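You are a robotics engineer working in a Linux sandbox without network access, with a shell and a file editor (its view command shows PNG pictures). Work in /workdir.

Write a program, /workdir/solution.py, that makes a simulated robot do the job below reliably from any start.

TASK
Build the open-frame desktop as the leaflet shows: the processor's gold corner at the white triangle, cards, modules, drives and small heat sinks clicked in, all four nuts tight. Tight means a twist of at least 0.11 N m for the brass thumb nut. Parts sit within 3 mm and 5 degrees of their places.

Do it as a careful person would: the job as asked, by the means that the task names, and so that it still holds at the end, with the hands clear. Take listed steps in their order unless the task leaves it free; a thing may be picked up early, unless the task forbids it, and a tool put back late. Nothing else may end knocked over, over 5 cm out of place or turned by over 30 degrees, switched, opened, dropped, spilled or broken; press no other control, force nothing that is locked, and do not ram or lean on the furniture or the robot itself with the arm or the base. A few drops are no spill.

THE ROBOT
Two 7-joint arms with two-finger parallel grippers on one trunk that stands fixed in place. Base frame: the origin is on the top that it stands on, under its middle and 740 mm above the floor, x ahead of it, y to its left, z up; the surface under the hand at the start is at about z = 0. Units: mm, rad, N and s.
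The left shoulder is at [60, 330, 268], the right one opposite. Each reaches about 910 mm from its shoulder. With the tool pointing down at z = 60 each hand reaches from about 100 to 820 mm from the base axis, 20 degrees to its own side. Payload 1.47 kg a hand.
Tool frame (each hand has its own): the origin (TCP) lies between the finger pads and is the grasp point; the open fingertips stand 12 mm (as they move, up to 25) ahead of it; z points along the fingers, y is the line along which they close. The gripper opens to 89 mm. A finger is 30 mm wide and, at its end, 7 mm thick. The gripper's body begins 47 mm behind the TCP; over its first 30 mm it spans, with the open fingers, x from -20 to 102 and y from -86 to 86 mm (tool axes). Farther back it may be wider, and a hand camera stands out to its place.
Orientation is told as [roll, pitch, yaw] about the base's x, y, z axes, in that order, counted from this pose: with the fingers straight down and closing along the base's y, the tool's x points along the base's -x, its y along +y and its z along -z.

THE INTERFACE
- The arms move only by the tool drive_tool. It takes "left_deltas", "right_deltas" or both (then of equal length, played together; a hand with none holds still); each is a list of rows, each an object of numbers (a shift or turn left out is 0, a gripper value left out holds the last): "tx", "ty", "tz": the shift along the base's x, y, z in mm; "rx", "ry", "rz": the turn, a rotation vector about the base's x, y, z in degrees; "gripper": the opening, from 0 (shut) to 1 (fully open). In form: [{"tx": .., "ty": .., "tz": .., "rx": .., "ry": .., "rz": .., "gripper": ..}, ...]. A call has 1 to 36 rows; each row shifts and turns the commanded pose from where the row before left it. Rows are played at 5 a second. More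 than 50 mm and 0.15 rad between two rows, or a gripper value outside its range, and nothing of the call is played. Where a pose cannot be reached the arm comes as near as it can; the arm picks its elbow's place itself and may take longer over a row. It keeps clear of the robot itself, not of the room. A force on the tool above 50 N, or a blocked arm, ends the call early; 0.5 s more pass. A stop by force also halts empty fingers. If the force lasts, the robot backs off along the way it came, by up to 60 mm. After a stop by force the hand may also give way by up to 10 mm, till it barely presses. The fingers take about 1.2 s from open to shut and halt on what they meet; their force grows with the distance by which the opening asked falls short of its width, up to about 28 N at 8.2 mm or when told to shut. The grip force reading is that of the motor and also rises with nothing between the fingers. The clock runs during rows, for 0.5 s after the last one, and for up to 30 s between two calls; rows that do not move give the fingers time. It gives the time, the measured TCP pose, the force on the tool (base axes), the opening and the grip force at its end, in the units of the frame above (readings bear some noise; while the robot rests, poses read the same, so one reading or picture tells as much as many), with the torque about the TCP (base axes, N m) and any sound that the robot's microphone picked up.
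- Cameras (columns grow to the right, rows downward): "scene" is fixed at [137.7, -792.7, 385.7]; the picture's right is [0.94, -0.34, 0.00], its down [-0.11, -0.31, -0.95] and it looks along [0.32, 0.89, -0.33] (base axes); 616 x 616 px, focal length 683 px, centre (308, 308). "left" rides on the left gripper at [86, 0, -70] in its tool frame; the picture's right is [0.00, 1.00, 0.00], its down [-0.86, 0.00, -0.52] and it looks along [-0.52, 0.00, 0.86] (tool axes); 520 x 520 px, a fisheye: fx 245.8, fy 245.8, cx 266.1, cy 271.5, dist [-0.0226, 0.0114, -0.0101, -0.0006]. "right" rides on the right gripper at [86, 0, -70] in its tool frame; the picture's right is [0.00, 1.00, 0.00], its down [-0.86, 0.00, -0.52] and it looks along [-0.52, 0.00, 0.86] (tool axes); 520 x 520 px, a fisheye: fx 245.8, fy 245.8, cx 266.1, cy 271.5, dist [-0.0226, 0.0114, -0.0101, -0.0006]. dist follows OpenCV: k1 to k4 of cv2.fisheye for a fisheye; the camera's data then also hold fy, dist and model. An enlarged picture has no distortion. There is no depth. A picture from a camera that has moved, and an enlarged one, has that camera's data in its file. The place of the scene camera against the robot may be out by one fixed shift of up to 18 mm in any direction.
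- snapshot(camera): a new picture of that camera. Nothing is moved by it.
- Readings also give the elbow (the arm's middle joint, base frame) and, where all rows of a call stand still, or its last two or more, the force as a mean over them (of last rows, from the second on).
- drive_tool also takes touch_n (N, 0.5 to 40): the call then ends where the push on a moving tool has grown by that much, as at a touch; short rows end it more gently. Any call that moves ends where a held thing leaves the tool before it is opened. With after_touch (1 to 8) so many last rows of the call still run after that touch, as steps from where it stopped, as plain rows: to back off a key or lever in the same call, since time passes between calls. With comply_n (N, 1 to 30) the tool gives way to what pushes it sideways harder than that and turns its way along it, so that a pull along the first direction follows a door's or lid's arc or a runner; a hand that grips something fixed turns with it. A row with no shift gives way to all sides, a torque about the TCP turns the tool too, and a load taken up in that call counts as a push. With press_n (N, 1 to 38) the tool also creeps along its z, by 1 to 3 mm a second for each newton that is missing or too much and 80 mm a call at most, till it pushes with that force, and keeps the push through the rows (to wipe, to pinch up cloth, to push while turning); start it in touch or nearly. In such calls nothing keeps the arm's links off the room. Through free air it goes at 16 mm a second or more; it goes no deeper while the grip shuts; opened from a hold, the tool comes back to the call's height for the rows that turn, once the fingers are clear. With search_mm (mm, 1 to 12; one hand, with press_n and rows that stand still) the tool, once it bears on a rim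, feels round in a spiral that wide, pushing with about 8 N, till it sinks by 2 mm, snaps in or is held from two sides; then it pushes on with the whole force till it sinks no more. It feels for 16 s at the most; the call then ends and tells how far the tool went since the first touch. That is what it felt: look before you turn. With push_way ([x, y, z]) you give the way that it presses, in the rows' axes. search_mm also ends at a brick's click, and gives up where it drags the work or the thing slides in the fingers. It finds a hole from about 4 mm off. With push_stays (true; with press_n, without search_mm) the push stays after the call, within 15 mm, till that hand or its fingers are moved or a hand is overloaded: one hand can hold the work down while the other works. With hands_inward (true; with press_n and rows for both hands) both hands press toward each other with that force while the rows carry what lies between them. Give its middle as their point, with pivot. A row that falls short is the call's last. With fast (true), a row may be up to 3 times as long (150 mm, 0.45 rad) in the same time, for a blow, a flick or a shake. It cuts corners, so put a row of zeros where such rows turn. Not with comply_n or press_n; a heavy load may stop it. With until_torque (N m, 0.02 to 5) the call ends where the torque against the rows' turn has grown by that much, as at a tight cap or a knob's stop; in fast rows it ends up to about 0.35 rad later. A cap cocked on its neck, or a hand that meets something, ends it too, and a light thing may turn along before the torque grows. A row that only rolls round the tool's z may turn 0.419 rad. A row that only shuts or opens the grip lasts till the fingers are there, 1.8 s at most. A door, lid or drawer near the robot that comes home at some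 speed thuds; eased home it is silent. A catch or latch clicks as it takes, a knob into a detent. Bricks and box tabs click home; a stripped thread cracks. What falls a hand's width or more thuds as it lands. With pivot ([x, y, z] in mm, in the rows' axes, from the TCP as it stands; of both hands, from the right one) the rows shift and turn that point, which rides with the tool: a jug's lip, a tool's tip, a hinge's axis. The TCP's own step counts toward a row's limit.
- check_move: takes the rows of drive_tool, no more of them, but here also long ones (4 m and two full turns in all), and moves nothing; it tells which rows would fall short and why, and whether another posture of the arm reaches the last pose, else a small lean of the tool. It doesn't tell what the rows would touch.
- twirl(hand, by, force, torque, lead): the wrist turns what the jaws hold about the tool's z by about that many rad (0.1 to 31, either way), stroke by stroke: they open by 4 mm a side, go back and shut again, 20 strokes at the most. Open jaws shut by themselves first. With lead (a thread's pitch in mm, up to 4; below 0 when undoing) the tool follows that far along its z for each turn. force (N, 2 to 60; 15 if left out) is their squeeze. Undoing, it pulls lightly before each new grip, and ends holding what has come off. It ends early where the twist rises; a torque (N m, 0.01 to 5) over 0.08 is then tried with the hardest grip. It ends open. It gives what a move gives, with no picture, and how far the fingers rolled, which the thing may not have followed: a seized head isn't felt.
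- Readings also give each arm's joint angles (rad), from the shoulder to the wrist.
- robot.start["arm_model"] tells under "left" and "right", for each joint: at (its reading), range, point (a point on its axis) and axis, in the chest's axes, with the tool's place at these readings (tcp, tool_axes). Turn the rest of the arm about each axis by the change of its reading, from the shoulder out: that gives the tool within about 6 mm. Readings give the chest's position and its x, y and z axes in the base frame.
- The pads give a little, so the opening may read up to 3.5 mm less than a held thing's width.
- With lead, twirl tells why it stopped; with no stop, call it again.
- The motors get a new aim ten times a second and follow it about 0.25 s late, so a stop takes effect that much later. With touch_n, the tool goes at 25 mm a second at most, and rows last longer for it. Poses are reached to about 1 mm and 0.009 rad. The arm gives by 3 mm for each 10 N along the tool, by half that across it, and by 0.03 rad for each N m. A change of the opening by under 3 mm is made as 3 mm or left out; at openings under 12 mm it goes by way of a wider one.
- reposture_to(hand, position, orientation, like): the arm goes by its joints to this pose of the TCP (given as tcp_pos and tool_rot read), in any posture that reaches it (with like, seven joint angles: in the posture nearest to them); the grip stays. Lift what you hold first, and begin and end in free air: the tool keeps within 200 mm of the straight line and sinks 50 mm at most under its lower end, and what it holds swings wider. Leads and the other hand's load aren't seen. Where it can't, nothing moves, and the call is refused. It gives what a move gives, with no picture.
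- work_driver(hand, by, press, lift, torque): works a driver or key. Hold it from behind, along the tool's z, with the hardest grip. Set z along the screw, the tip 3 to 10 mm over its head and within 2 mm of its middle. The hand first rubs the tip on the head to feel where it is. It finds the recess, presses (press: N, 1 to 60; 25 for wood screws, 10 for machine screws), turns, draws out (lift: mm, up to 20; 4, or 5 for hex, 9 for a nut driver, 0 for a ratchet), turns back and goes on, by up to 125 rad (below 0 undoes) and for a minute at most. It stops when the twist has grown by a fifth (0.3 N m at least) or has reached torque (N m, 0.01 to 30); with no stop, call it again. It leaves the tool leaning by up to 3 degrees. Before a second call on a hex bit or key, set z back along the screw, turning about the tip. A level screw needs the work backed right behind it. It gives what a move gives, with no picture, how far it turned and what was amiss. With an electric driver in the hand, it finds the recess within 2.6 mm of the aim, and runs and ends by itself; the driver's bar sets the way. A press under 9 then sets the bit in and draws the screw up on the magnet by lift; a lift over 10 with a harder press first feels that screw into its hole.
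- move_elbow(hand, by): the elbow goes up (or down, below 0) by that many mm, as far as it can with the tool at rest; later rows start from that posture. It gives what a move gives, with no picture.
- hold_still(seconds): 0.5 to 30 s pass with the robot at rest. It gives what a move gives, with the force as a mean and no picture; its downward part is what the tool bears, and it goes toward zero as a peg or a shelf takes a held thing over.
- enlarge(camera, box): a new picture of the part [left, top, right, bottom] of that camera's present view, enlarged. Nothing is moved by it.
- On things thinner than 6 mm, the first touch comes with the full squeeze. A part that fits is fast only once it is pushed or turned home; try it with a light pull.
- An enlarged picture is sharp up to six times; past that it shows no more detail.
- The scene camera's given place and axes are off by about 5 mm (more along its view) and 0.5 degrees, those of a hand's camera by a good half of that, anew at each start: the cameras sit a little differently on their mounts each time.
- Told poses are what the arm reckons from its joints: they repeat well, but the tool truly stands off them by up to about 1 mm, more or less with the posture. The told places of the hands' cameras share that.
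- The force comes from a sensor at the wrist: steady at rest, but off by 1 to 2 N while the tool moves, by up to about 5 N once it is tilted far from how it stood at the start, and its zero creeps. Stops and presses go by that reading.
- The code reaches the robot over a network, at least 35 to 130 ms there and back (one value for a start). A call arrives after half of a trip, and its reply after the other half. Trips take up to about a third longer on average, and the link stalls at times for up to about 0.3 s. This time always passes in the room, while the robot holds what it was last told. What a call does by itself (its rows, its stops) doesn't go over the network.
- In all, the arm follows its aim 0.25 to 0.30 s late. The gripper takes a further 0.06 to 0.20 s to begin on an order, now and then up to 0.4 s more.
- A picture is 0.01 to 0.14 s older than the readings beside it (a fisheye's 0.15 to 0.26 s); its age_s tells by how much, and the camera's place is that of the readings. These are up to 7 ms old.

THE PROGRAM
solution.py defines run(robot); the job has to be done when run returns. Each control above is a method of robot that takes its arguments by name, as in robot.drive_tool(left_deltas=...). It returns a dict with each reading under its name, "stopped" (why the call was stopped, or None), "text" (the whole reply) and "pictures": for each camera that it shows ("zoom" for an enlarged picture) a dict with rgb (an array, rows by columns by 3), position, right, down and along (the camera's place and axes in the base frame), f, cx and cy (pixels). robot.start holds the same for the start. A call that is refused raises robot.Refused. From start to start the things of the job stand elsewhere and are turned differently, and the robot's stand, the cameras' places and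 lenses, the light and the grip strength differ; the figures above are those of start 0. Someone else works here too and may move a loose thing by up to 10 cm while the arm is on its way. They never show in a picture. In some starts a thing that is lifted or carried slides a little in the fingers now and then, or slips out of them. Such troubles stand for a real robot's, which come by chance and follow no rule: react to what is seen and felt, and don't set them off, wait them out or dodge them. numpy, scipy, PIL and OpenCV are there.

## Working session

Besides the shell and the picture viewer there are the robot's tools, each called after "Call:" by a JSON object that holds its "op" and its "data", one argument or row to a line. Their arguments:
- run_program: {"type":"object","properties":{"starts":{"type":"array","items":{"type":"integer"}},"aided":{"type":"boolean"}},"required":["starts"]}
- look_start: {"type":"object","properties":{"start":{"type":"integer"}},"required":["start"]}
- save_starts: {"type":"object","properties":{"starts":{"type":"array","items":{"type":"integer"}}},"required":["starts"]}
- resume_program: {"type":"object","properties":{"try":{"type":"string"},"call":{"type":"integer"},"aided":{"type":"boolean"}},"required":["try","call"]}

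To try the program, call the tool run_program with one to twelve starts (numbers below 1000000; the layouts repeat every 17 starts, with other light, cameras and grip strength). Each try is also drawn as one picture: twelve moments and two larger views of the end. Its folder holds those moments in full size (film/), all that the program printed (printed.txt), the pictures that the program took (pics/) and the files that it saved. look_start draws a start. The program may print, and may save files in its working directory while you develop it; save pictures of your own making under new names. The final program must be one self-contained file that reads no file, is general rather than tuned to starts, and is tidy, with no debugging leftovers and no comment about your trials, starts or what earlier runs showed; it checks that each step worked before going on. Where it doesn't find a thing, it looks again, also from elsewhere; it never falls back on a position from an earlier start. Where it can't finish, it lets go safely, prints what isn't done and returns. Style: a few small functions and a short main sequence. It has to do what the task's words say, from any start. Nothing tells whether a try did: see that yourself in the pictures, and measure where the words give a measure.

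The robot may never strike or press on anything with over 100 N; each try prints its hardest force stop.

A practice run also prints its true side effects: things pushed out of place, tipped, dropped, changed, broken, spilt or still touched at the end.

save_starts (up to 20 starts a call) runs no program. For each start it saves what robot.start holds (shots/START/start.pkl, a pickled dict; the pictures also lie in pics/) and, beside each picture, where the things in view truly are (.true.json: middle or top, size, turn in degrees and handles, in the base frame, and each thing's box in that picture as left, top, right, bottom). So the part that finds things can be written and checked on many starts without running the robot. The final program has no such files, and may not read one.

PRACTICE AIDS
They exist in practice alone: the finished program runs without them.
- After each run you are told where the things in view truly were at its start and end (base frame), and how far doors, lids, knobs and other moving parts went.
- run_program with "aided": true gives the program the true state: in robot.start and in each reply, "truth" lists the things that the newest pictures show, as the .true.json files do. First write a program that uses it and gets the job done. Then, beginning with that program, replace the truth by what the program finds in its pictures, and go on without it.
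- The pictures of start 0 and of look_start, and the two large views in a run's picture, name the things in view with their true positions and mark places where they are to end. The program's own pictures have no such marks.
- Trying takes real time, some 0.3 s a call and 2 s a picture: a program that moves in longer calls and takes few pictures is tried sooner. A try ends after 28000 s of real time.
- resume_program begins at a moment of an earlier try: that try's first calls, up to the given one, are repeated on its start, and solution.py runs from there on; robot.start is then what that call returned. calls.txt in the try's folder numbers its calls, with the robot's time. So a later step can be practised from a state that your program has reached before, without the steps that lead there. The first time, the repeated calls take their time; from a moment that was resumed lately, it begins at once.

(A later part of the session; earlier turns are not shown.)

```bash
cd /workdir && cat src/f_models.py src/g_parts.py src/h_bench.py
```

```text
# ---------------------------------------------------------------- the things of the job
# The frame's x points to the drive bays and its y to the ports. A part's origin is the middle of what goes into its seat.

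#<FRAME
BOARD = 20
SOCKET = np.array([-3, 25])
STUDS = list(itertools.product((-25, 25), repeat=2))
# Colour, middle, size and height above the board.
SLOTS = {"memory 1": ("black", -66, 25, 7, 138.5, 7), "memory 2": ("black", 60, 25, 7, 138.5, 7),
         "graphics": ("blue", -118, 35, 7.1, 89.6, 10), "network": ("white", -162, 35, 7.1, 39.6, 10),
         "power": ("white", 56, -88, 15.6, 56.6, 10), "flash": ("black", -78, -88, 6.8, 25.5, 6.5),
         "coin": ("black", -142, -88, 8.7, 25.5, 10), "chipset": ("grey", -4, -88, 27.8, 27.8, 2.5),
         "regulator": ("grey", -3, 80, 49.8, 9.8, 2.3)}
BAYS = {"orange": (131, -30), "teal": (131, 15), "purple": (131, 60)}
FRAME = ([box("white", -175, 175, -130, 130, 0, 10), block("green", -48, 0, 244, 244, BOARD - 1.6, BOARD),
          block("black", *SOCKET, 43, 43, BOARD, BOARD + 3.8), block("gold", *SOCKET, 32.1, 32.1, BOARD, BOARD + 4),
          box("black", 92, 170, -46, 76, 10, 12), box("metal", -168, -104, 103, 111, BOARD, BOARD + 11.5)]
         + [block(colour, x, y, x_size, y_size, BOARD, BOARD + top) for colour, x, y, x_size, y_size, top in SLOTS.values()]
         + [block("black", x, y, 76.5, 16, 12, 38.4) for x, y in BAYS.values()]
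         + [box("metal", x0, x1, 104, 124, BOARD, BOARD + top) for x0, x1, top in
            ((-78, -61, 28), (-56, -40, 16), (-34, -4, 12), (2, 20, 30), (27, 42, 16))]
         + [block("black", x, y, size, size, BOARD, BOARD + 0.5) for x, y, size in
            ((-134, 60, 8), (-134, 30, 10), (-110, -85, 14), (-42, -65, 8), (-42, -105, 10))])
FRAME_BODY = bounds(FRAME) + Boxes.of([(x, x, y, y, BOARD, 78, 2.5) for x, y in SOCKET + STUDS]
                                      + [(-110, -90, -60, 95, BOARD, BOARD + 8), (-40, 40, -60, -30, BOARD, BOARD + 8)])
#>
#<LEAFLET
LEAFLET = [prism("white", [(0, 0), (262, 150), (0, 150)], -212, 212, 1)]
LEAFLET_BODY = Boxes.of([(0, 80, -215, 215, -40, 302, 6)]).at(pose(turn=np.arctan2(150, 262) * Y))
#>
#<PARTS_RACK
DRIVE_HOLDERS = {"orange": (132, 40, 8), "teal": (132, 85, 8), "purple": (132, -5, 8)}
MEMORY_HOLDERS = {"memory 2": (44, 0, 8), "memory 1": (0, 0, 8)}
PARTS_RACK = ([box("grey", -58, 179, -29, 109, 0, 8), block("grey", 0, 0, 22, 22, 8, 18), block("grey", 55, 70, 15.6, 56.6, 8, 18),
               block("grey", 10, 75, 13, 23, 8, 28), block("grey", -35, 74, 8.7, 25.5, 8, 18)]
              + [block("grey", x, y, 76.5, 16, 8, 30) for x, y, _ in DRIVE_HOLDERS.values()])
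#>
#<CARD_RACK
CARD_RACK = ([box("grey", -119, 68, -83.5, 83.5, 0, 8), block("grey", -54.4, -10, 7, 89.6, 8, 17.5),
              block("grey", -101.4, -11.4, 7, 39.6, 8, 17.5), block("grey", -101, 53, 12, 11, 8, 18),
              block("grey", -101.4, -38, 8, 8, 8, 45)] + [block("grey", x, -63, 3, 8, 8, 45) for x in (-57, -37)]
             + [block("grey", x, 0, 7, 138.5, 8, 14) for x in (0, 44)]
             + [block("grey", x, y, 13, 8, 8, 35) for x in (0, 44) for y in (-62, 62)])
#>
#<PROCESSOR
PROCESSOR = [block("green", 0, 0, P(37.5), P(37.5), 0, P(1.6)), block("grey", 0, 0, P(31.2), P(31.2), 1.6, 4.9),
             prism("gold", [(P(-14.4), P(-14.4)), (0, P(-14.4)), (P(-14.4), 0)], 4.9, 5)]
#>
#<CHIPSET_SINK
CHIPSET_SINK = ([block("black", 0, 0, 34, 34, 0, 2), block("brass", 0, 0, 34, 34, 2, 13.9)]
                + [block("metal", x, y, 3, 3, 13.9, 14) for x, y in itertools.product(np.linspace(-15.5, 15.5, 7), repeat=2)])
#>
#<REGULATOR_SINK
REGULATOR_SINK = ([block("dark", 0, 0, 56, 16, 0, P(5.3))]
                  + [block("dark", x, y, 3, 3, 5, 22) for x in np.linspace(-26.5, 26.5, 11) for y in (-6.5, 0, 6.5)])
#>
#<COOLER
COOLER = ([block("grey", 0, 0, 60, 60, 0, 4.5), block("metal", 0, 0, 60, 39.3, 4.5, 25.9), block("metal", 0, 0, 39.3, 60, 4.5, 25.9)]
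          + [block("grey", x, y, 3, 3, 25.9, 26) for x, y in itertools.product(np.linspace(-28.5, 28.5, 12), repeat=2)
             if min(abs(x), abs(y)) < 20] + [rod("black", x, y, 2.3, 4.5, 4.6) for x, y in STUDS])
#>
#<FAN
FAN = ([block("dark", 0, 0, 60, 60, 0, 15), rod("metal", 0, 0, 28.5, 15, 15.05), rod("white", 0, 0, 12.3, 15, 15.1)]
       + [rod("black", x, y, 2.3, 15, 15.1) for x, y in STUDS])
#>
#<NUT
NUT = [rod("ochre", 0, 0, P(4.5), 0, 3), rod("ochre", 0, 0, P(8.6), P(3), 11), rod("metal", 0, 0, P(2.1), 11, 11.1)]
#>
#<MEMORY
MEMORY = [block("black", 0, 0, 1.4, 133, 0, 8), block("red", 0, 0, P(6.5), P(132), 8, P(36))]
#>
#<POWER
POWER = ([block("white", 0, 0, P(10), P(51), 0, P(12)), block("yellow", 0, 0, 1.6, P(51.8), 12, P(41.8))]
         + [block("dark", 0, y * 17, P(12.6), P(10.5), P(28.3), P(39.5)) for y in (-1, 0, 1)]
         + [rod("metal", y * 17, P(20), P(3.8), -6.5, 6.5, 0) for y in (-1, 0, 1)])
#>
#<FLASH
FLASH = [block("black", 0, 0, 1.4, 20, 0, 8), block("blue", 0, 0, P(6.2), P(22.8), 8, P(44))]
#>
#<COIN
COIN = [rod("grey", 0, 10, 10, -1.6, 1.6, 0)]
#>
#<NETWORK
BRACKET = [box("metal", -2.7, 15.2, 82, 83, 10, 72), box("metal", -2.7, 15.2, 83, 92.5, 71, 72)]
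NETWORK = BRACKET + [block("gold", 0, 0, 1.7, 32, 1.2, 5.4), block("green", 0, 0, 1.6, 33.8, 0, 10),
                     box("green", -0.8, 0.8, -30, 82, 10, 62), box("black", 0.8, 9.8, 0, 24, 24, 48),
                     box("grey", 0.8, 14, 60.5, 82, 18, 34), box("grey", 0.8, 14, 60.5, 82, 40, 56)]
GRAPHICS = BRACKET + [block("gold", 0, 0, 1.7, 82, 1.2, 5.4), block("black", 0, 0, 1.6, 83.8, 0, 10),
                      box("black", -0.8, 0.8, -66, 82, 10, 62), box("dark", 0.8, 14.6, -62, 70, 12.3, 59.7),
                      box("grey", 0.8, 8, -62, 70, 59.7, 60), rod("metal", 2, 36, 22.3, 14.6, 14.7, 0),
                      rod("dark", 2, 36, 9.8, 14.6, 14.8, 0)]
#>
#<DRIVE
DRIVE = [block("dark", 0, 0, P(69.5), P(10), 0, P(90)), block("metal", 0, 0, P(58), 10.2, P(22), P(83))]
#>


def drive(colour):
    return DRIVE + [block(colour, 0, 0, 69, 11.5, 90, 106)]
class Thing:
    """Something on the table. It may rest on, or be held by, a base that it moves with."""

    def __init__(self, name, solids, body=None):
        self.name, self.shape, self.body = name, Shape(solids), bounds(solids) if body is None else body
        self.base = self.local = None

    def put(self, place, base=None):
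        self.base, self.local = base, place if base is None else inv(base.place) @ place

    @property
    def place(self):
        return self.local if self.base is None else self.base.place @ self.local

    @property
    def middle(self):
        return placed(self.place, self.shape.middle)

    def outline(self, margin=0.0):
        """The corners of a box round the thing."""
        return placed(self.place, np.array(list(itertools.product(*zip(self.shape.low - margin, self.shape.high + margin)))))


UPRIGHT = [np.eye(4)]
ON_EITHER_FACE = [pose(turn=side * np.pi / 2 * Y) for side in (1, -1)]
ON_A_FACE = ON_EITHER_FACE[:1]
ON_ITS_SIDE = [pose(turn=np.pi / 2 * X)]
SLACK = 4.0  # how far each open finger stands off what it is to grip


@dataclass
class Grips:
    """Ways to hold a part: the tool's poses in the part's axes, the widths between the fingers, and how poor each is."""
    tools: np.ndarray
    widths: np.ndarray
    costs: np.ndarray

    def __getitem__(self, which):
        return Grips(self.tools[which], self.widths[which], self.costs[which])

    def clearance(self, place, scene, slack=SLACK, spare=0.0):
        gaps = np.zeros(len(self.widths))
        for width in np.unique(self.widths):
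            same = self.widths == width
            gaps[same] = hand_boxes(width + 2 * spare, slack).at(place @ self.tools[same]).clearance(scene, 5)
        return gaps


def grips_on(pinch, middle):
    """The tool's pose, the width and the cost of many grips on two opposite faces."""
    axis, low, high = pinch[0], np.array(pinch[1::2]), np.array(pinch[2::2])
    (closing, u, v), size, centre = np.roll(np.eye(3), -axis, 0), high - low, (low + high) / 2
    shares = np.linspace(-0.5, 0.5, 21)
    face = (shares[:, None, None] * u + shares[:, None] * v).reshape(-1, 3) * size
    for angle, offset in itertools.product(np.arange(0, 360, 15) * DEG, np.arange(-56, 57, 8)):
        z = np.cos(angle) * u + np.sin(angle) * v
        x = np.cross(closing, z)
        under = face[np.abs(face @ x - offset) < 15]
        for depth in (3, 6, 10, 15, 22, 30) if len(under) > 40 else ():
            tip = (under @ z).min() + depth
            touched = under[under @ z < tip]
            spread = np.sqrt(touched.var(0).sum()) + 0.1
            lever = np.linalg.norm(np.cross(centre + touched.mean(0) - middle, closing))
            cost = (8 + lever) / (6 * spread) + 2 / depth + abs(touched.mean(0) @ x - offset) / 15
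            if cost < 3:
                for side in (1, -1):
                    origin = centre + offset * x + (tip - fingertip(size[axis])) * z
                    yield pose_of_axes(origin, side * x, side * closing, z), size[axis], cost


class Part(Thing):
    """A thing to be built in.

    seat is its place on the frame, where it fits in so many turns about the upright and goes in by depth.
    pinches are boxes whose opposite faces the fingers may grip: the axis across them, then x0, x1, y0, y1, z0, z1.
    It may be lying in those rests, or be at home: on that rack, at that place.
    """
    most_lean = 50 * DEG  # of the hand that sets it in

    def __init__(self, name, solids, seat, turns, depth, pinches, lying=(), home=None):
        super().__init__(name, solids)
        self.seats = pose(seat) @ pose(turn=np.arange(turns)[:, None] * 2 * np.pi / turns * Z)
        self.depth, self.pinches, self.lying, self.home = depth, pinches, list(lying), home

    @cached_property
    def grips(self):
        found = [grip for pinch in self.pinches for grip in grips_on(pinch, self.shape.skin[0].mean(0))]
        grips = Grips(*map(np.array, zip(*found)))
        return grips[grips.clearance(np.eye(4), self.body, spare=0.6) > 0.2]


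class Nut(Part):
    most_lean = 5 * DEG


class Rack(Thing):
    """A rack, which is known by the coloured parts that stand in it."""

    def __init__(self, name, solids, stock):
        super().__init__(name, solids)
        stock = [solid for solids, holder in stock for solid in moved(solids, pose(holder))]
        self.stock, self.stocked = Shape(stock), Shape(solids + stock)


def slot(name, height=BOARD):
    return (*SLOTS[name][1:3], height)


def across_both(x, y, z0, z1):
    return [(axis, -x, x, -y, y, z0, z1) for axis in (0, 1)]


BRACKET_PINCHES = [(1, -2.7, 15.2, 82, 92.5, 62, 72), (2, -2.7, 15.2, 76, 83, 10, 72)]


def leaflet_steps(parts_rack, card_rack):
    """The parts, step by step as the leaflet has them."""
    return [
        [Part("processor", PROCESSOR, (*SOCKET, BOARD + 4), 1, 4, across_both(15.3, 15.3, 1.6, 4.9), home=(parts_rack, (0, 0, 18)))],
        [Part("chipset heat sink", CHIPSET_SINK, slot("chipset", BOARD + 2.5), 4, 3, across_both(17, 17, 0, 14)),
         Part("regulator heat sink", REGULATOR_SINK, slot("regulator", BOARD + 2.3), 2, 3,
              across_both(28, 8, 0, 22) + [(2, -28, 28, -8, 8, 0, 22)], ON_ITS_SIDE)],
        [Part("processor cooler", COOLER, (*SOCKET, BOARD + 9), 4, 51, across_both(30, 30, 0, 26))],
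        [Part("cooler fan", FAN, (*SOCKET, BOARD + 35), 4, 25, across_both(30, 30, 0, 15))],
        [Nut("thumb nut", NUT, (*(SOCKET + stud), BOARD + 50), 12, 10, across_both(8.8, 8.8, 3, 11)) for stud in STUDS],
        [Part("memory stick", MEMORY, slot(name), 2, 7, [(0, -3.3, 3.3, -66, 66, 8, 36), (2, -0.7, 0.7, -66, 66, 0, 36)],
              ON_A_FACE, (card_rack, holder)) for name, holder in MEMORY_HOLDERS.items()],
        [Part("power module", POWER, slot("power"), 2, 10,
              [(0, -6.5, 6.5, -22, 22, 16, 39.5), (1, -0.8, 0.8, -26, 26, 12, 42), (1, -5, 5, -25.5, 25.5, 0, 12),
               (2, -5, 5, -26, 26, 0, 42)], ON_A_FACE, (parts_rack, (55, 70, 8))),
         Part("flash module", FLASH, slot("flash"), 2, 6.5, across_both(3.1, 11.4, 8, 44), ON_A_FACE, (parts_rack, (10, 75, 8))),
         Part("coin cell", COIN, slot("coin"), 2, 10, [(0, -1.6, 1.6, -7, 7, 3, 17)], ON_A_FACE, (parts_rack, (-35, 74, 8)))],
        [Part("network card", NETWORK, slot("network"), 1, 10,
              [(0, -0.8, 0.8, -30, 60, 10, 62), (0, -0.8, 9.8, 0, 24, 24, 48), (1, 0.8, 9.8, 0, 24, 24, 48),
               (2, 0.8, 9.8, 0, 24, 24, 48), (2, -0.8, 0.8, 20, 80, 10, 62), (2, -0.8, 0.8, -15, 15, 0, 62),
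               (1, -0.8, 0.8, -17, 17, 0, 10), (2, 0.8, 14, 60.5, 82, 18, 56), (1, 0.8, 14, 60.5, 83, 18, 56)]
              + BRACKET_PINCHES, ON_EITHER_FACE, (card_rack, (-101.3, -11.2, 8))),
         Part("graphics card", GRAPHICS, slot("graphics"), 1, 10,
              [(0, -0.8, 14.6, -62, 70, 12, 60), (2, -0.8, 0.8, -40, 40, 0, 62), (2, 0.8, 14.6, -62, 70, 12.3, 60),
               (2, -0.8, 0.8, 44, 80, 10, 62)] + BRACKET_PINCHES, ON_EITHER_FACE, (card_rack, (-54.3, -10, 8)))],
        [Part(colour + " disk drive", drive(colour), (*BAYS[colour], 12), 2, 26,
              [(1, -35, 35, -5.8, 5.8, 60, 106), (0, -34.8, 34.8, -5, 5, 20, 106)], ON_ITS_SIDE, (parts_rack, holder))
         for colour, holder in DRIVE_HOLDERS.items()]]
# ---------------------------------------------------------------- the bench

class Bench:
    """The two arms, the room and the things in it."""

    def __init__(self, robot):
        self.arms = left, right = Arm(robot, "left"), Arm(robot, "right")
        left.other, right.other = right, left
        self.frame, self.leaflet = Thing("frame", FRAME, FRAME_BODY), Thing("leaflet", LEAFLET, LEAFLET_BODY)
        self.racks = (Rack("parts rack", PARTS_RACK, [(drive(colour), holder) for colour, holder in DRIVE_HOLDERS.items()]),
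                      Rack("card rack", CARD_RACK, [(MEMORY, holder) for holder in MEMORY_HOLDERS.values()]))
        self.steps = leaflet_steps(*self.racks)
        self.parts = [part for step in self.steps for part in step]
        self.set_walls(680, table_edge([left.first_view], 1, 420) - 8)
        self.unknown = Boxes.of([(150, 900, -900, 900, 0, 115), (500, 900, -300, 500, 0, 270), (-200, 150, -900, 900, 0, 60)])

    def set_walls(self, back, left):
        self.back, self.left = back, left
        self.room = Boxes.of(TRUNK + [(-400, 1000, -900, 900, -200, 0), (back, 1000, -900, 900, 0, 1200),
                                      (-400, 1000, left, 1000, 0, 1200), (-400, 130, left - 25, left, 260, 1200)])
        self.walls = Shape([box("grey", back, 1200, -1200, 1200, -800, 800), box("grey", -1200, 1200, left, 1200, -800, 800)])

    def found(self, *without):
        things = self.frame, self.leaflet, *self.racks, *self.parts
        return [thing for thing in things if thing.local is not None and thing not in without]

    def sights(self, *without):
        return [(thing.shape, thing.place) for thing in self.found(*without)]

    def scene(self, arm, *without, parked=False):
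        """All that the arm must keep clear of, with the other arm where it is or parked."""
        boxes = self.room + self.unknown + arm.other.boxes(arm.other.parked if parked else arm.other.joints)
        return sum((thing.body.at(thing.place) for thing in self.found(arm.held, *without)), boxes)

    def park(self, arm):
        arm.travel(arm.parked, self.scene(arm))

    def go(self, arm, joints):
        """Takes an arm to a posture, with the other one out of the way."""
        self.park(arm.other)
        arm.travel(joints, self.scene(arm))

    def look(self, points, distance, unlike=(), heading=None, arms=None):
        """A view of the points, by the nearest arm that can get one."""
        target = points.mean(0)
        for arm in arms or sorted(self.arms, key=lambda arm: np.linalg.norm(arm.foot - target)):
            with contextlib.suppress(Trouble):
                self.go(arm, arm.viewpoint(target, distance, self.scene(arm, parked=True), unlike, heading))
                return arm.look_at(points)
        raise Trouble(f"no camera gets a view of {np.round(target)}")
```

```bash
cd /workdir && cat src/i_find.py src/j_plan.py src/k_work.py
```

```text
# ---------------------------------------------------------------- finding things

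WHOLE_TABLE = np.array([330, 100]), 520
SURE = 0.2  # the quality of a fit from which on a thing counts as seen


def ring(middle, radius):
    angles = np.arange(8) * np.pi / 4
    return middle + radius * np.c_[np.cos(angles), np.sin(angles), 0 * angles]


def best_of(finds):
    return max(finds, key=lambda found: found[1])


def sweep(bench):
    """Views of the whole table."""
    views = []
    for y, x in itertools.product(np.linspace(bench.left - 110, -330, 5), (130, 320, 510)):
        with contextlib.suppress(Trouble):
            views.append(bench.look(ring((x, y, 0), 175), 400))
    return views


def views_round(bench, points, distance, count):
    """Views of the points from different sides."""
    views = []
    for _ in range(count):
        views.append(bench.look(points, distance, views))
    return views


def search(bench, thing, views, around, radius):
    """The most likely place of a thing near around, and its quality."""
    walls = [(bench.walls, np.eye(4))]
    if isinstance(thing, Rack):
        known, middle = bench.sights(thing, *bench.parts) + walls, thing.stock.middle
        return best_of(fit(thing.stocked, place @ pose(middle, turn * Z) @ pose(-middle), showing(views, placed(place, middle)),
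                           np.array([3, 3, 0.3, 0.003, 0.003, 0.04]), known, finest=0.35) for turn in (0, np.pi)
                       for place, _ in hunt(thing.stock, UPRIGHT, views, around, radius + 60, known, floors=(8, 8))[:3])
    if not isinstance(thing, Part):
        known, spin = [(bench.frame.shape, bench.frame.place)] if thing is bench.leaflet else [], 0.25 if thing is bench.leaflet else np.pi
        return best_of(hunt(thing.shape, UPRIGHT, views, around, radius, known, spin=spin)[0] for _ in range(2))
    known, under = bench.sights(thing, *bench.racks) + walls, [(rack.shape, rack.place) for rack in bench.racks]
    if thing.home is None:
        return hunt(thing.shape, UPRIGHT + thing.lying, views, around, radius, known, under)[0]
    home, finds = thing.home[0].place @ pose(thing.home[1]), []
    if np.linalg.norm(placed(home, thing.shape.middle)[:2] - around[:2]) < 1.5 * radius:
        finds.append(fit(thing.shape, home, showing(views, home[:3, 3]), np.array([1.2, 1.2, 0.4, 0.04, 0.04, 0.02]), known + under))
    if not finds or finds[0][1] < 0.45:
        finds += hunt(thing.shape, UPRIGHT, views, around, radius, known, under, 0.15, (home[2, 3] - 1, home[2, 3] + 1))[:1] if radius < 300 else []
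        finds += hunt(thing.shape, thing.lying or UPRIGHT, views, around, radius, known, under, 0.3, (0, 9))[:1]
    return best_of(finds)


def locate(bench, thing):
    """Finds a thing from close by: where it was last seen, else round there, else anywhere on the table."""
    for widening in range(4):
        if widening == 1:
            thing.put(search(bench, thing, views_round(bench, ring(thing.middle, 170), 400, 2), thing.middle, 150)[0])
        elif widening:
            thing.put(search(bench, thing, sweep(bench), *WHOLE_TABLE)[0])
        with contextlib.suppress(Trouble):
            views = views_round(bench, thing.outline(14), max(260, 190 + thing.shape.radius), 2)
            place, quality = search(bench, thing, views, thing.middle, 20)
            if quality > SURE:
                thing.put(place)
                return views
    raise Trouble(f"the {thing.name} was not found")


def calibrate(bench, arm):
    """Finds how the arm's camera sits on its mount, from views of the frame with the hand turned four ways."""
    frame = bench.frame
    middle = placed(frame.place, np.array([-45.0, 0, BOARD]))
    bearing = np.arctan2(*(middle - arm.foot)[1::-1])
    views = []
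    for heading in (50, 135, 225, 310):
        with contextlib.suppress(Trouble):
            views.append(bench.look(ring(middle, 135), 280, heading=bearing + heading * DEG, arms=[arm]))
    if len(views) < 2:
        return 0.0
    place, quality = fit(frame.shape, frame.place, views, np.array([5, 5, 0.5, 0.002, 0.002, 0.02]),
                         mount_spread=np.array([3, 3, 3, 0.005, 0.005, 0.005]))
    if quality > SURE:
        frame.put(place)
    else:
        arm.mount[:] = np.eye(4)
    return quality


def survey(bench):
    """Calibrates the cameras, and finds the walls and every thing."""
    views = [arm.first_view for arm in bench.arms]
    bench.frame.put(search(bench, bench.frame, views, np.array([330, 130]), 200)[0])
    for arm in bench.arms:
        if calibrate(bench, arm) < SURE:
            locate(bench, bench.frame)
            calibrate(bench, arm)
    leaflet = search(bench, bench.leaflet, views, np.array([620, 100]), 200)
    bench.leaflet.put(leaflet[0])
    bench.unknown = bench.unknown[[0, 2]]
    views = sweep(bench)
    bench.leaflet.put(best_of([leaflet, search(bench, bench.leaflet, views, bench.leaflet.middle, 120)])[0])
    bench.set_walls(table_edge(views, 0, bench.leaflet.place[0, 3] + 120), table_edge(views, 1, bench.left - 40) + 6)
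    for rack in bench.racks:
        rack.put(search(bench, rack, views, *WHOLE_TABLE)[0])
        views += locate(bench, rack)
    for part in sorted(bench.parts, key=lambda part: (part.home is None, -part.shape.radius)):
        part.put(search(bench, part, views, *WHOLE_TABLE)[0])
    bench.unknown = Boxes.of([(195, 400, -40, 200, 0, 60)]).at(bench.racks[0].place)
# ---------------------------------------------------------------- choosing grips

APPROACH = 65.0  # how far short of a grip the hand stops to look
LIFT = 60.0
HOVER = 40.0  # how far above its seat's mouth a part stops
HANDOVER = 3.0  # the cost of passing a part to the other hand


def kinds_of(tools, costs):
    """The usable grips from the cheapest on, the cheapest one of each way of turning the hand, and each grip's way."""
    order = np.argsort(costs)[:np.isfinite(costs).sum()]
    _, firsts, kinds = np.unique(tools[order, :3, :3].round(2) + 0, axis=0, return_index=True, return_inverse=True)
    return order, order[firsts], kinds.ravel()


def usable(bench, arm, part, grips, place, stops_of, most_lean):
    """The cost of each grip with the part at a place, infinite where the arm cannot use it, and the postures to arrive in."""
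    scene, tools = bench.scene(arm, part, parked=True), place @ grips.tools
    lean = np.arccos(np.clip(-tools[:, 2, 2], -1, 1))
    upright, gaps, joints = (lean < most_lean) & np.isfinite(grips.costs), np.zeros(len(tools)), np.zeros((len(tools), 7))
    gaps[upright] = grips[upright].clearance(place, scene)
    costs = np.where(gaps > 0.8, grips.costs + 1.5 / np.maximum(gaps, 0.8) + 3 * (lean / most_lean) ** 1.5, np.inf)
    order, firsts, kinds = kinds_of(tools, costs)
    if len(order):
        postures, found = arm.postures(stops_of(tools[firsts]), hand_boxes(30), scene, 5)
        costs[order] += np.where(found, strain(postures), np.inf)[kinds]
        joints[order] = postures[kinds]
    return Grips(grips.tools, grips.widths, costs), joints


def at_pick(bench, arm, part, grips):
    return usable(bench, arm, part, grips, part.place, lambda tools: [backed(tools, APPROACH), tools, raised(tools, LIFT)], 80 * DEG)


def at_seat(bench, arm, part, grips):
    """The cost of setting the part in with each grip, the best of its seats for that, and the postures to arrive in."""
    options = [usable(bench, arm, part, grips, bench.frame.place @ seat,
                      lambda tools: [raised(tools, part.depth + HOVER), tools, backed(tools, APPROACH)], part.most_lean)
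               for seat in part.seats]
    costs, joints = np.array([option.costs for option, _ in options]), np.array([joints for _, joints in options])
    best, off_centre = costs.argmin(0), np.linalg.norm(placed(grips.tools, 15 * Z)[:, :2], axis=1)
    return costs.min(0) + off_centre / 30, part.seats[best], joints[best, np.arange(len(best))]


def handed_on(part, grips):
    """The part's grips with the cost of taking it over from one of the given grips, and from which."""
    firsts = kinds_of(grips.tools, grips.costs)[1]
    givers = firsts[np.argsort(grips.costs[firsts] + RNG.random(len(firsts)))[:30]]
    costs = np.full((len(givers), len(part.grips.costs)), np.inf)
    for row, giver in zip(costs, givers):
        apart = part.grips.tools[:, :3, 2] @ grips.tools[giver, :3, 2] < 0.3
        gaps = part.grips[apart].clearance(np.eye(4), hand_boxes(grips.widths[giver], SLACK).at(grips.tools[giver]))
        row[apart] = np.where(gaps > 2, grips.costs[giver] + HANDOVER + 4 / np.maximum(gaps, 2), np.inf)
    return Grips(part.grips.tools, part.grips.widths, part.grips.costs + costs.min(0)), givers[costs.argmin(0)]


def choose(bench, part, options):
    """From pairs of an arm and its possible grips: the best arm, and the grips by which the part goes from hand to hand."""
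    best, least = None, np.inf
    stages = [(arm, [grips], []) for arm, grips in options]
    for first, layers, links in stages:
        if np.isfinite(layers[-1].costs).any():
            costs = at_seat(bench, first.other if len(links) % 2 else first, part, layers[-1])[0]
            if costs.min() < least:
                chain = [np.argmin(costs + 0.1 * RNG.random(len(costs)))]
                for link in links[::-1]:
                    chain.insert(0, link[chain[0]])
                best, least = (first, [layer[[k]] for layer, k in zip(layers, chain)]), costs.min()
            if len(links) < 2 and layers[-1].costs.min() + HANDOVER + 2 < least:
                takers, link = handed_on(part, layers[-1])
                stages.append((first, layers + [takers], links + [link]))
    if best is None:
        raise Trouble(f"no grip gets the {part.name} into its place")
    return best


def meeting(bench, giver, part, grip):
    """Postures of both arms in which the giver shows the part, and the other hand stands ready for the grip."""
    taker, count = giver.other, 3000
    places = pose(RNG.uniform((220, -150, 130), (450, 200, 320), (count, 3)), Rotation.random(count, RNG).as_rotvec())
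    gives, takes = places @ inv(part.local), places @ grip.tools[0]
    natural = sum(tools[:, :3, 2] @ unit(np.array([100, -arm.foot[1], -400])) for arm, tools in ((giver, gives), (taker, takes)))
    chosen = np.argsort(-natural)[:120]
    gives, takes, scene = gives[chosen], takes[chosen], bench.scene(giver, parked=True)
    give_joints, given = giver.postures([gives, backed(gives, APPROACH)], giver.hand(), scene, 20)
    take_joints, taken = taker.postures([backed(takes, APPROACH), takes], hand_boxes(grip.widths[0], SLACK),
                                        bench.scene(taker, part, parked=True), 20)
    closed = taker.solve(takes, take_joints, rounds=8)[0]
    room = np.minimum(giver.boxes(give_joints).clearance(taker.link_boxes(closed)),
                      giver.link_boxes(give_joints).clearance(taker.boxes(closed)))
    costs = np.where(given & taken & (room > 15), strain(give_joints) + strain(take_joints) + places[chosen, 2, 3] / 200, np.inf)
    if np.isinf(costs.min()):
        raise Trouble(f"the hands cannot meet at the {part.name}")
    return give_joints[costs.argmin()], take_joints[costs.argmin()]
# ---------------------------------------------------------------- handling parts

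def take(bench, arm, part, grip, joints):
    """Closes the hand on a part that lies ready or that the other hand shows."""
    width = grip.widths[0]
    arm.open_to(width + 2 * SLACK)
    arm.travel(joints, bench.scene(arm))
    others = bench.sights(part) + [(hand_shape(round(arm.other.gap)), arm.other.place)]
    place, quality = fit(part.shape, part.place, [arm.look_at(part.outline(8))], np.array([1.5, 1.5, 0.8, 0.015, 0.015, 0.03]), others)
    if quality < SURE / 2:
        raise Trouble(f"the {part.name} is no longer where it was")
    part.put(place, part.base)
    tool = place @ grip.tools[0]
    arrived = arm.slide(backed(tool, 12 + part.shape.radius / 4), speed=80) and arm.slide(tool, speed=15, touch_n=5)
    if arrived or np.linalg.norm(step_between(arm.place, tool)[:3]) < 1.5:
        arm.open_to(0)
        if -4 < arm.gap - width < 2:
            arm.held = part
            part.put(arm.place @ inv(grip.tools[0]), arm)
            return
    gap = arm.gap
    withdraw(arm, width)
    raise Trouble(f"the fingers missed the {part.name}: {gap} {width} {arrived}")


def withdraw(arm, width):
    """Opens the hand and takes it back."""
    arm.held = None
    arm.open_to(width + 2 * SLACK)
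    arm.slide(backed(arm.place, APPROACH), speed=100)


def check_hold(bench, arm):
    """Measures how the part sits in the hand."""
    part = arm.held
    view = arm.look_at(part.outline(4))
    place, quality = fit(part.shape, part.place, [view], np.array([1.5, 0.7, 1.5, 0.012, 0.05, 0.012]), bench.sights(part), arm.place)
    if quality < SURE / 2:
        raise Trouble(f"the {part.name} has slipped")
    part.put(place, arm)


def check_frame(bench, arm, seat):
    """Measures where the frame stands, by the camera that is to guide the part."""
    frame = bench.frame
    points = frame.shape.edges[0]
    view = arm.look_at(placed(frame.place, points[np.linalg.norm(points - seat[:3, 3], axis=1) < 75]), 115)
    place, quality = fit(frame.shape, frame.place, [view], np.array([1.5, 1.5, 0.8, 0.003, 0.003, 0.006]), bench.sights(frame))
    if quality < SURE / 2:
        raise Trouble("the frame is no longer where it was")
    frame.put(place)


def pick(bench, part):
    arm, (grip, *_) = choose(bench, part, [(arm, at_pick(bench, arm, part, part.grips)[0]) for arm in bench.arms])
    usable_grip, joints = at_pick(bench, arm, part, grip)
    if np.isinf(usable_grip.costs[0]):
        raise Trouble(f"the {part.name} is out of reach")
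    bench.park(arm.other)
    take(bench, arm, part, grip, joints[0])
    arm.slide(raised(arm.place, 15), speed=25)
    arm.slide(raised(arm.aim, LIFT - 15), speed=80)
    return arm


def held_grip(arm):
    return Grips(inv(arm.held.local)[None], np.array([max(arm.gap, 0) + 1]), np.zeros(1))


def hand_over(bench, giver, grip):
    part = giver.held
    give_joints, take_joints = meeting(bench, giver, part, grip)
    bench.go(giver, give_joints)
    check_hold(bench, giver)
    take(bench, giver.other, part, grip, take_joints)
    withdraw(giver, giver.gap)
    return giver.other


def fetch(bench, part):
    """Picks the part up, and passes it from hand to hand till it is held so that it can go in."""
    arm = pick(bench, part)
    for _ in range(4):
        check_hold(bench, arm)
        _, (_, *onward) = choose(bench, part, [(arm, held_grip(arm))])
        if not onward:
            return arm
        arm = hand_over(bench, arm, onward[0])
    raise Trouble(f"the {part.name} keeps changing hands")


def offer(bench, arm):
    """Brings the held part just above its seat, and gives that seat."""
    part = arm.held
    _, (seat,), (joints,) = at_seat(bench, arm, part, held_grip(arm))
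    bench.go(arm, joints)
    for height in (7, 2.5):
        check_hold(bench, arm)
        check_frame(bench, arm, seat)
        arm.slide(raised(bench.frame.place @ seat, part.depth + height) @ inv(part.local), speed=4 * height, touch_n=4)
    return seat


def press_home(bench, part):
    """Presses on the part with shut fingertips till it clicks."""
    top = placed(part.place, part.shape.high * Z)
    tools = downward(top + (fingertip(0) + 3) * Z, np.arctan2(*part.place[1::-1, 0]) + np.arange(-30, 330, 15) * DEG)
    crossing = np.abs(tools[:, :3, 0] @ part.place[:3, 0])
    for arm in sorted(bench.arms, key=lambda arm: np.linalg.norm(arm.place[:3, 3] - top)):
        scene = bench.scene(arm, part, parked=True)
        joints, found = arm.postures([raised(tools, 25), tools], hand_boxes(0), scene, 5)
        found &= (hand_boxes(0).at(raised(tools, -6)).clearance(scene) > 2) & (crossing > 0.6)
        if found.any():
            best = np.argmin(np.where(found, np.abs(joints - arm.joints).max(1) - 3 * crossing, np.inf))
            arm.open_to(0)
            bench.go(arm, joints[best])
            arm.slide(tools[best], speed=40)
            clicked = any(arm.push(force, 12 + force / 2) for force in (15, 26, 34, 40))
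            arm.slide(raised(arm.place, 30), speed=60)
            return clicked
    raise Trouble(f"no hand gets at the {part.name}")
```

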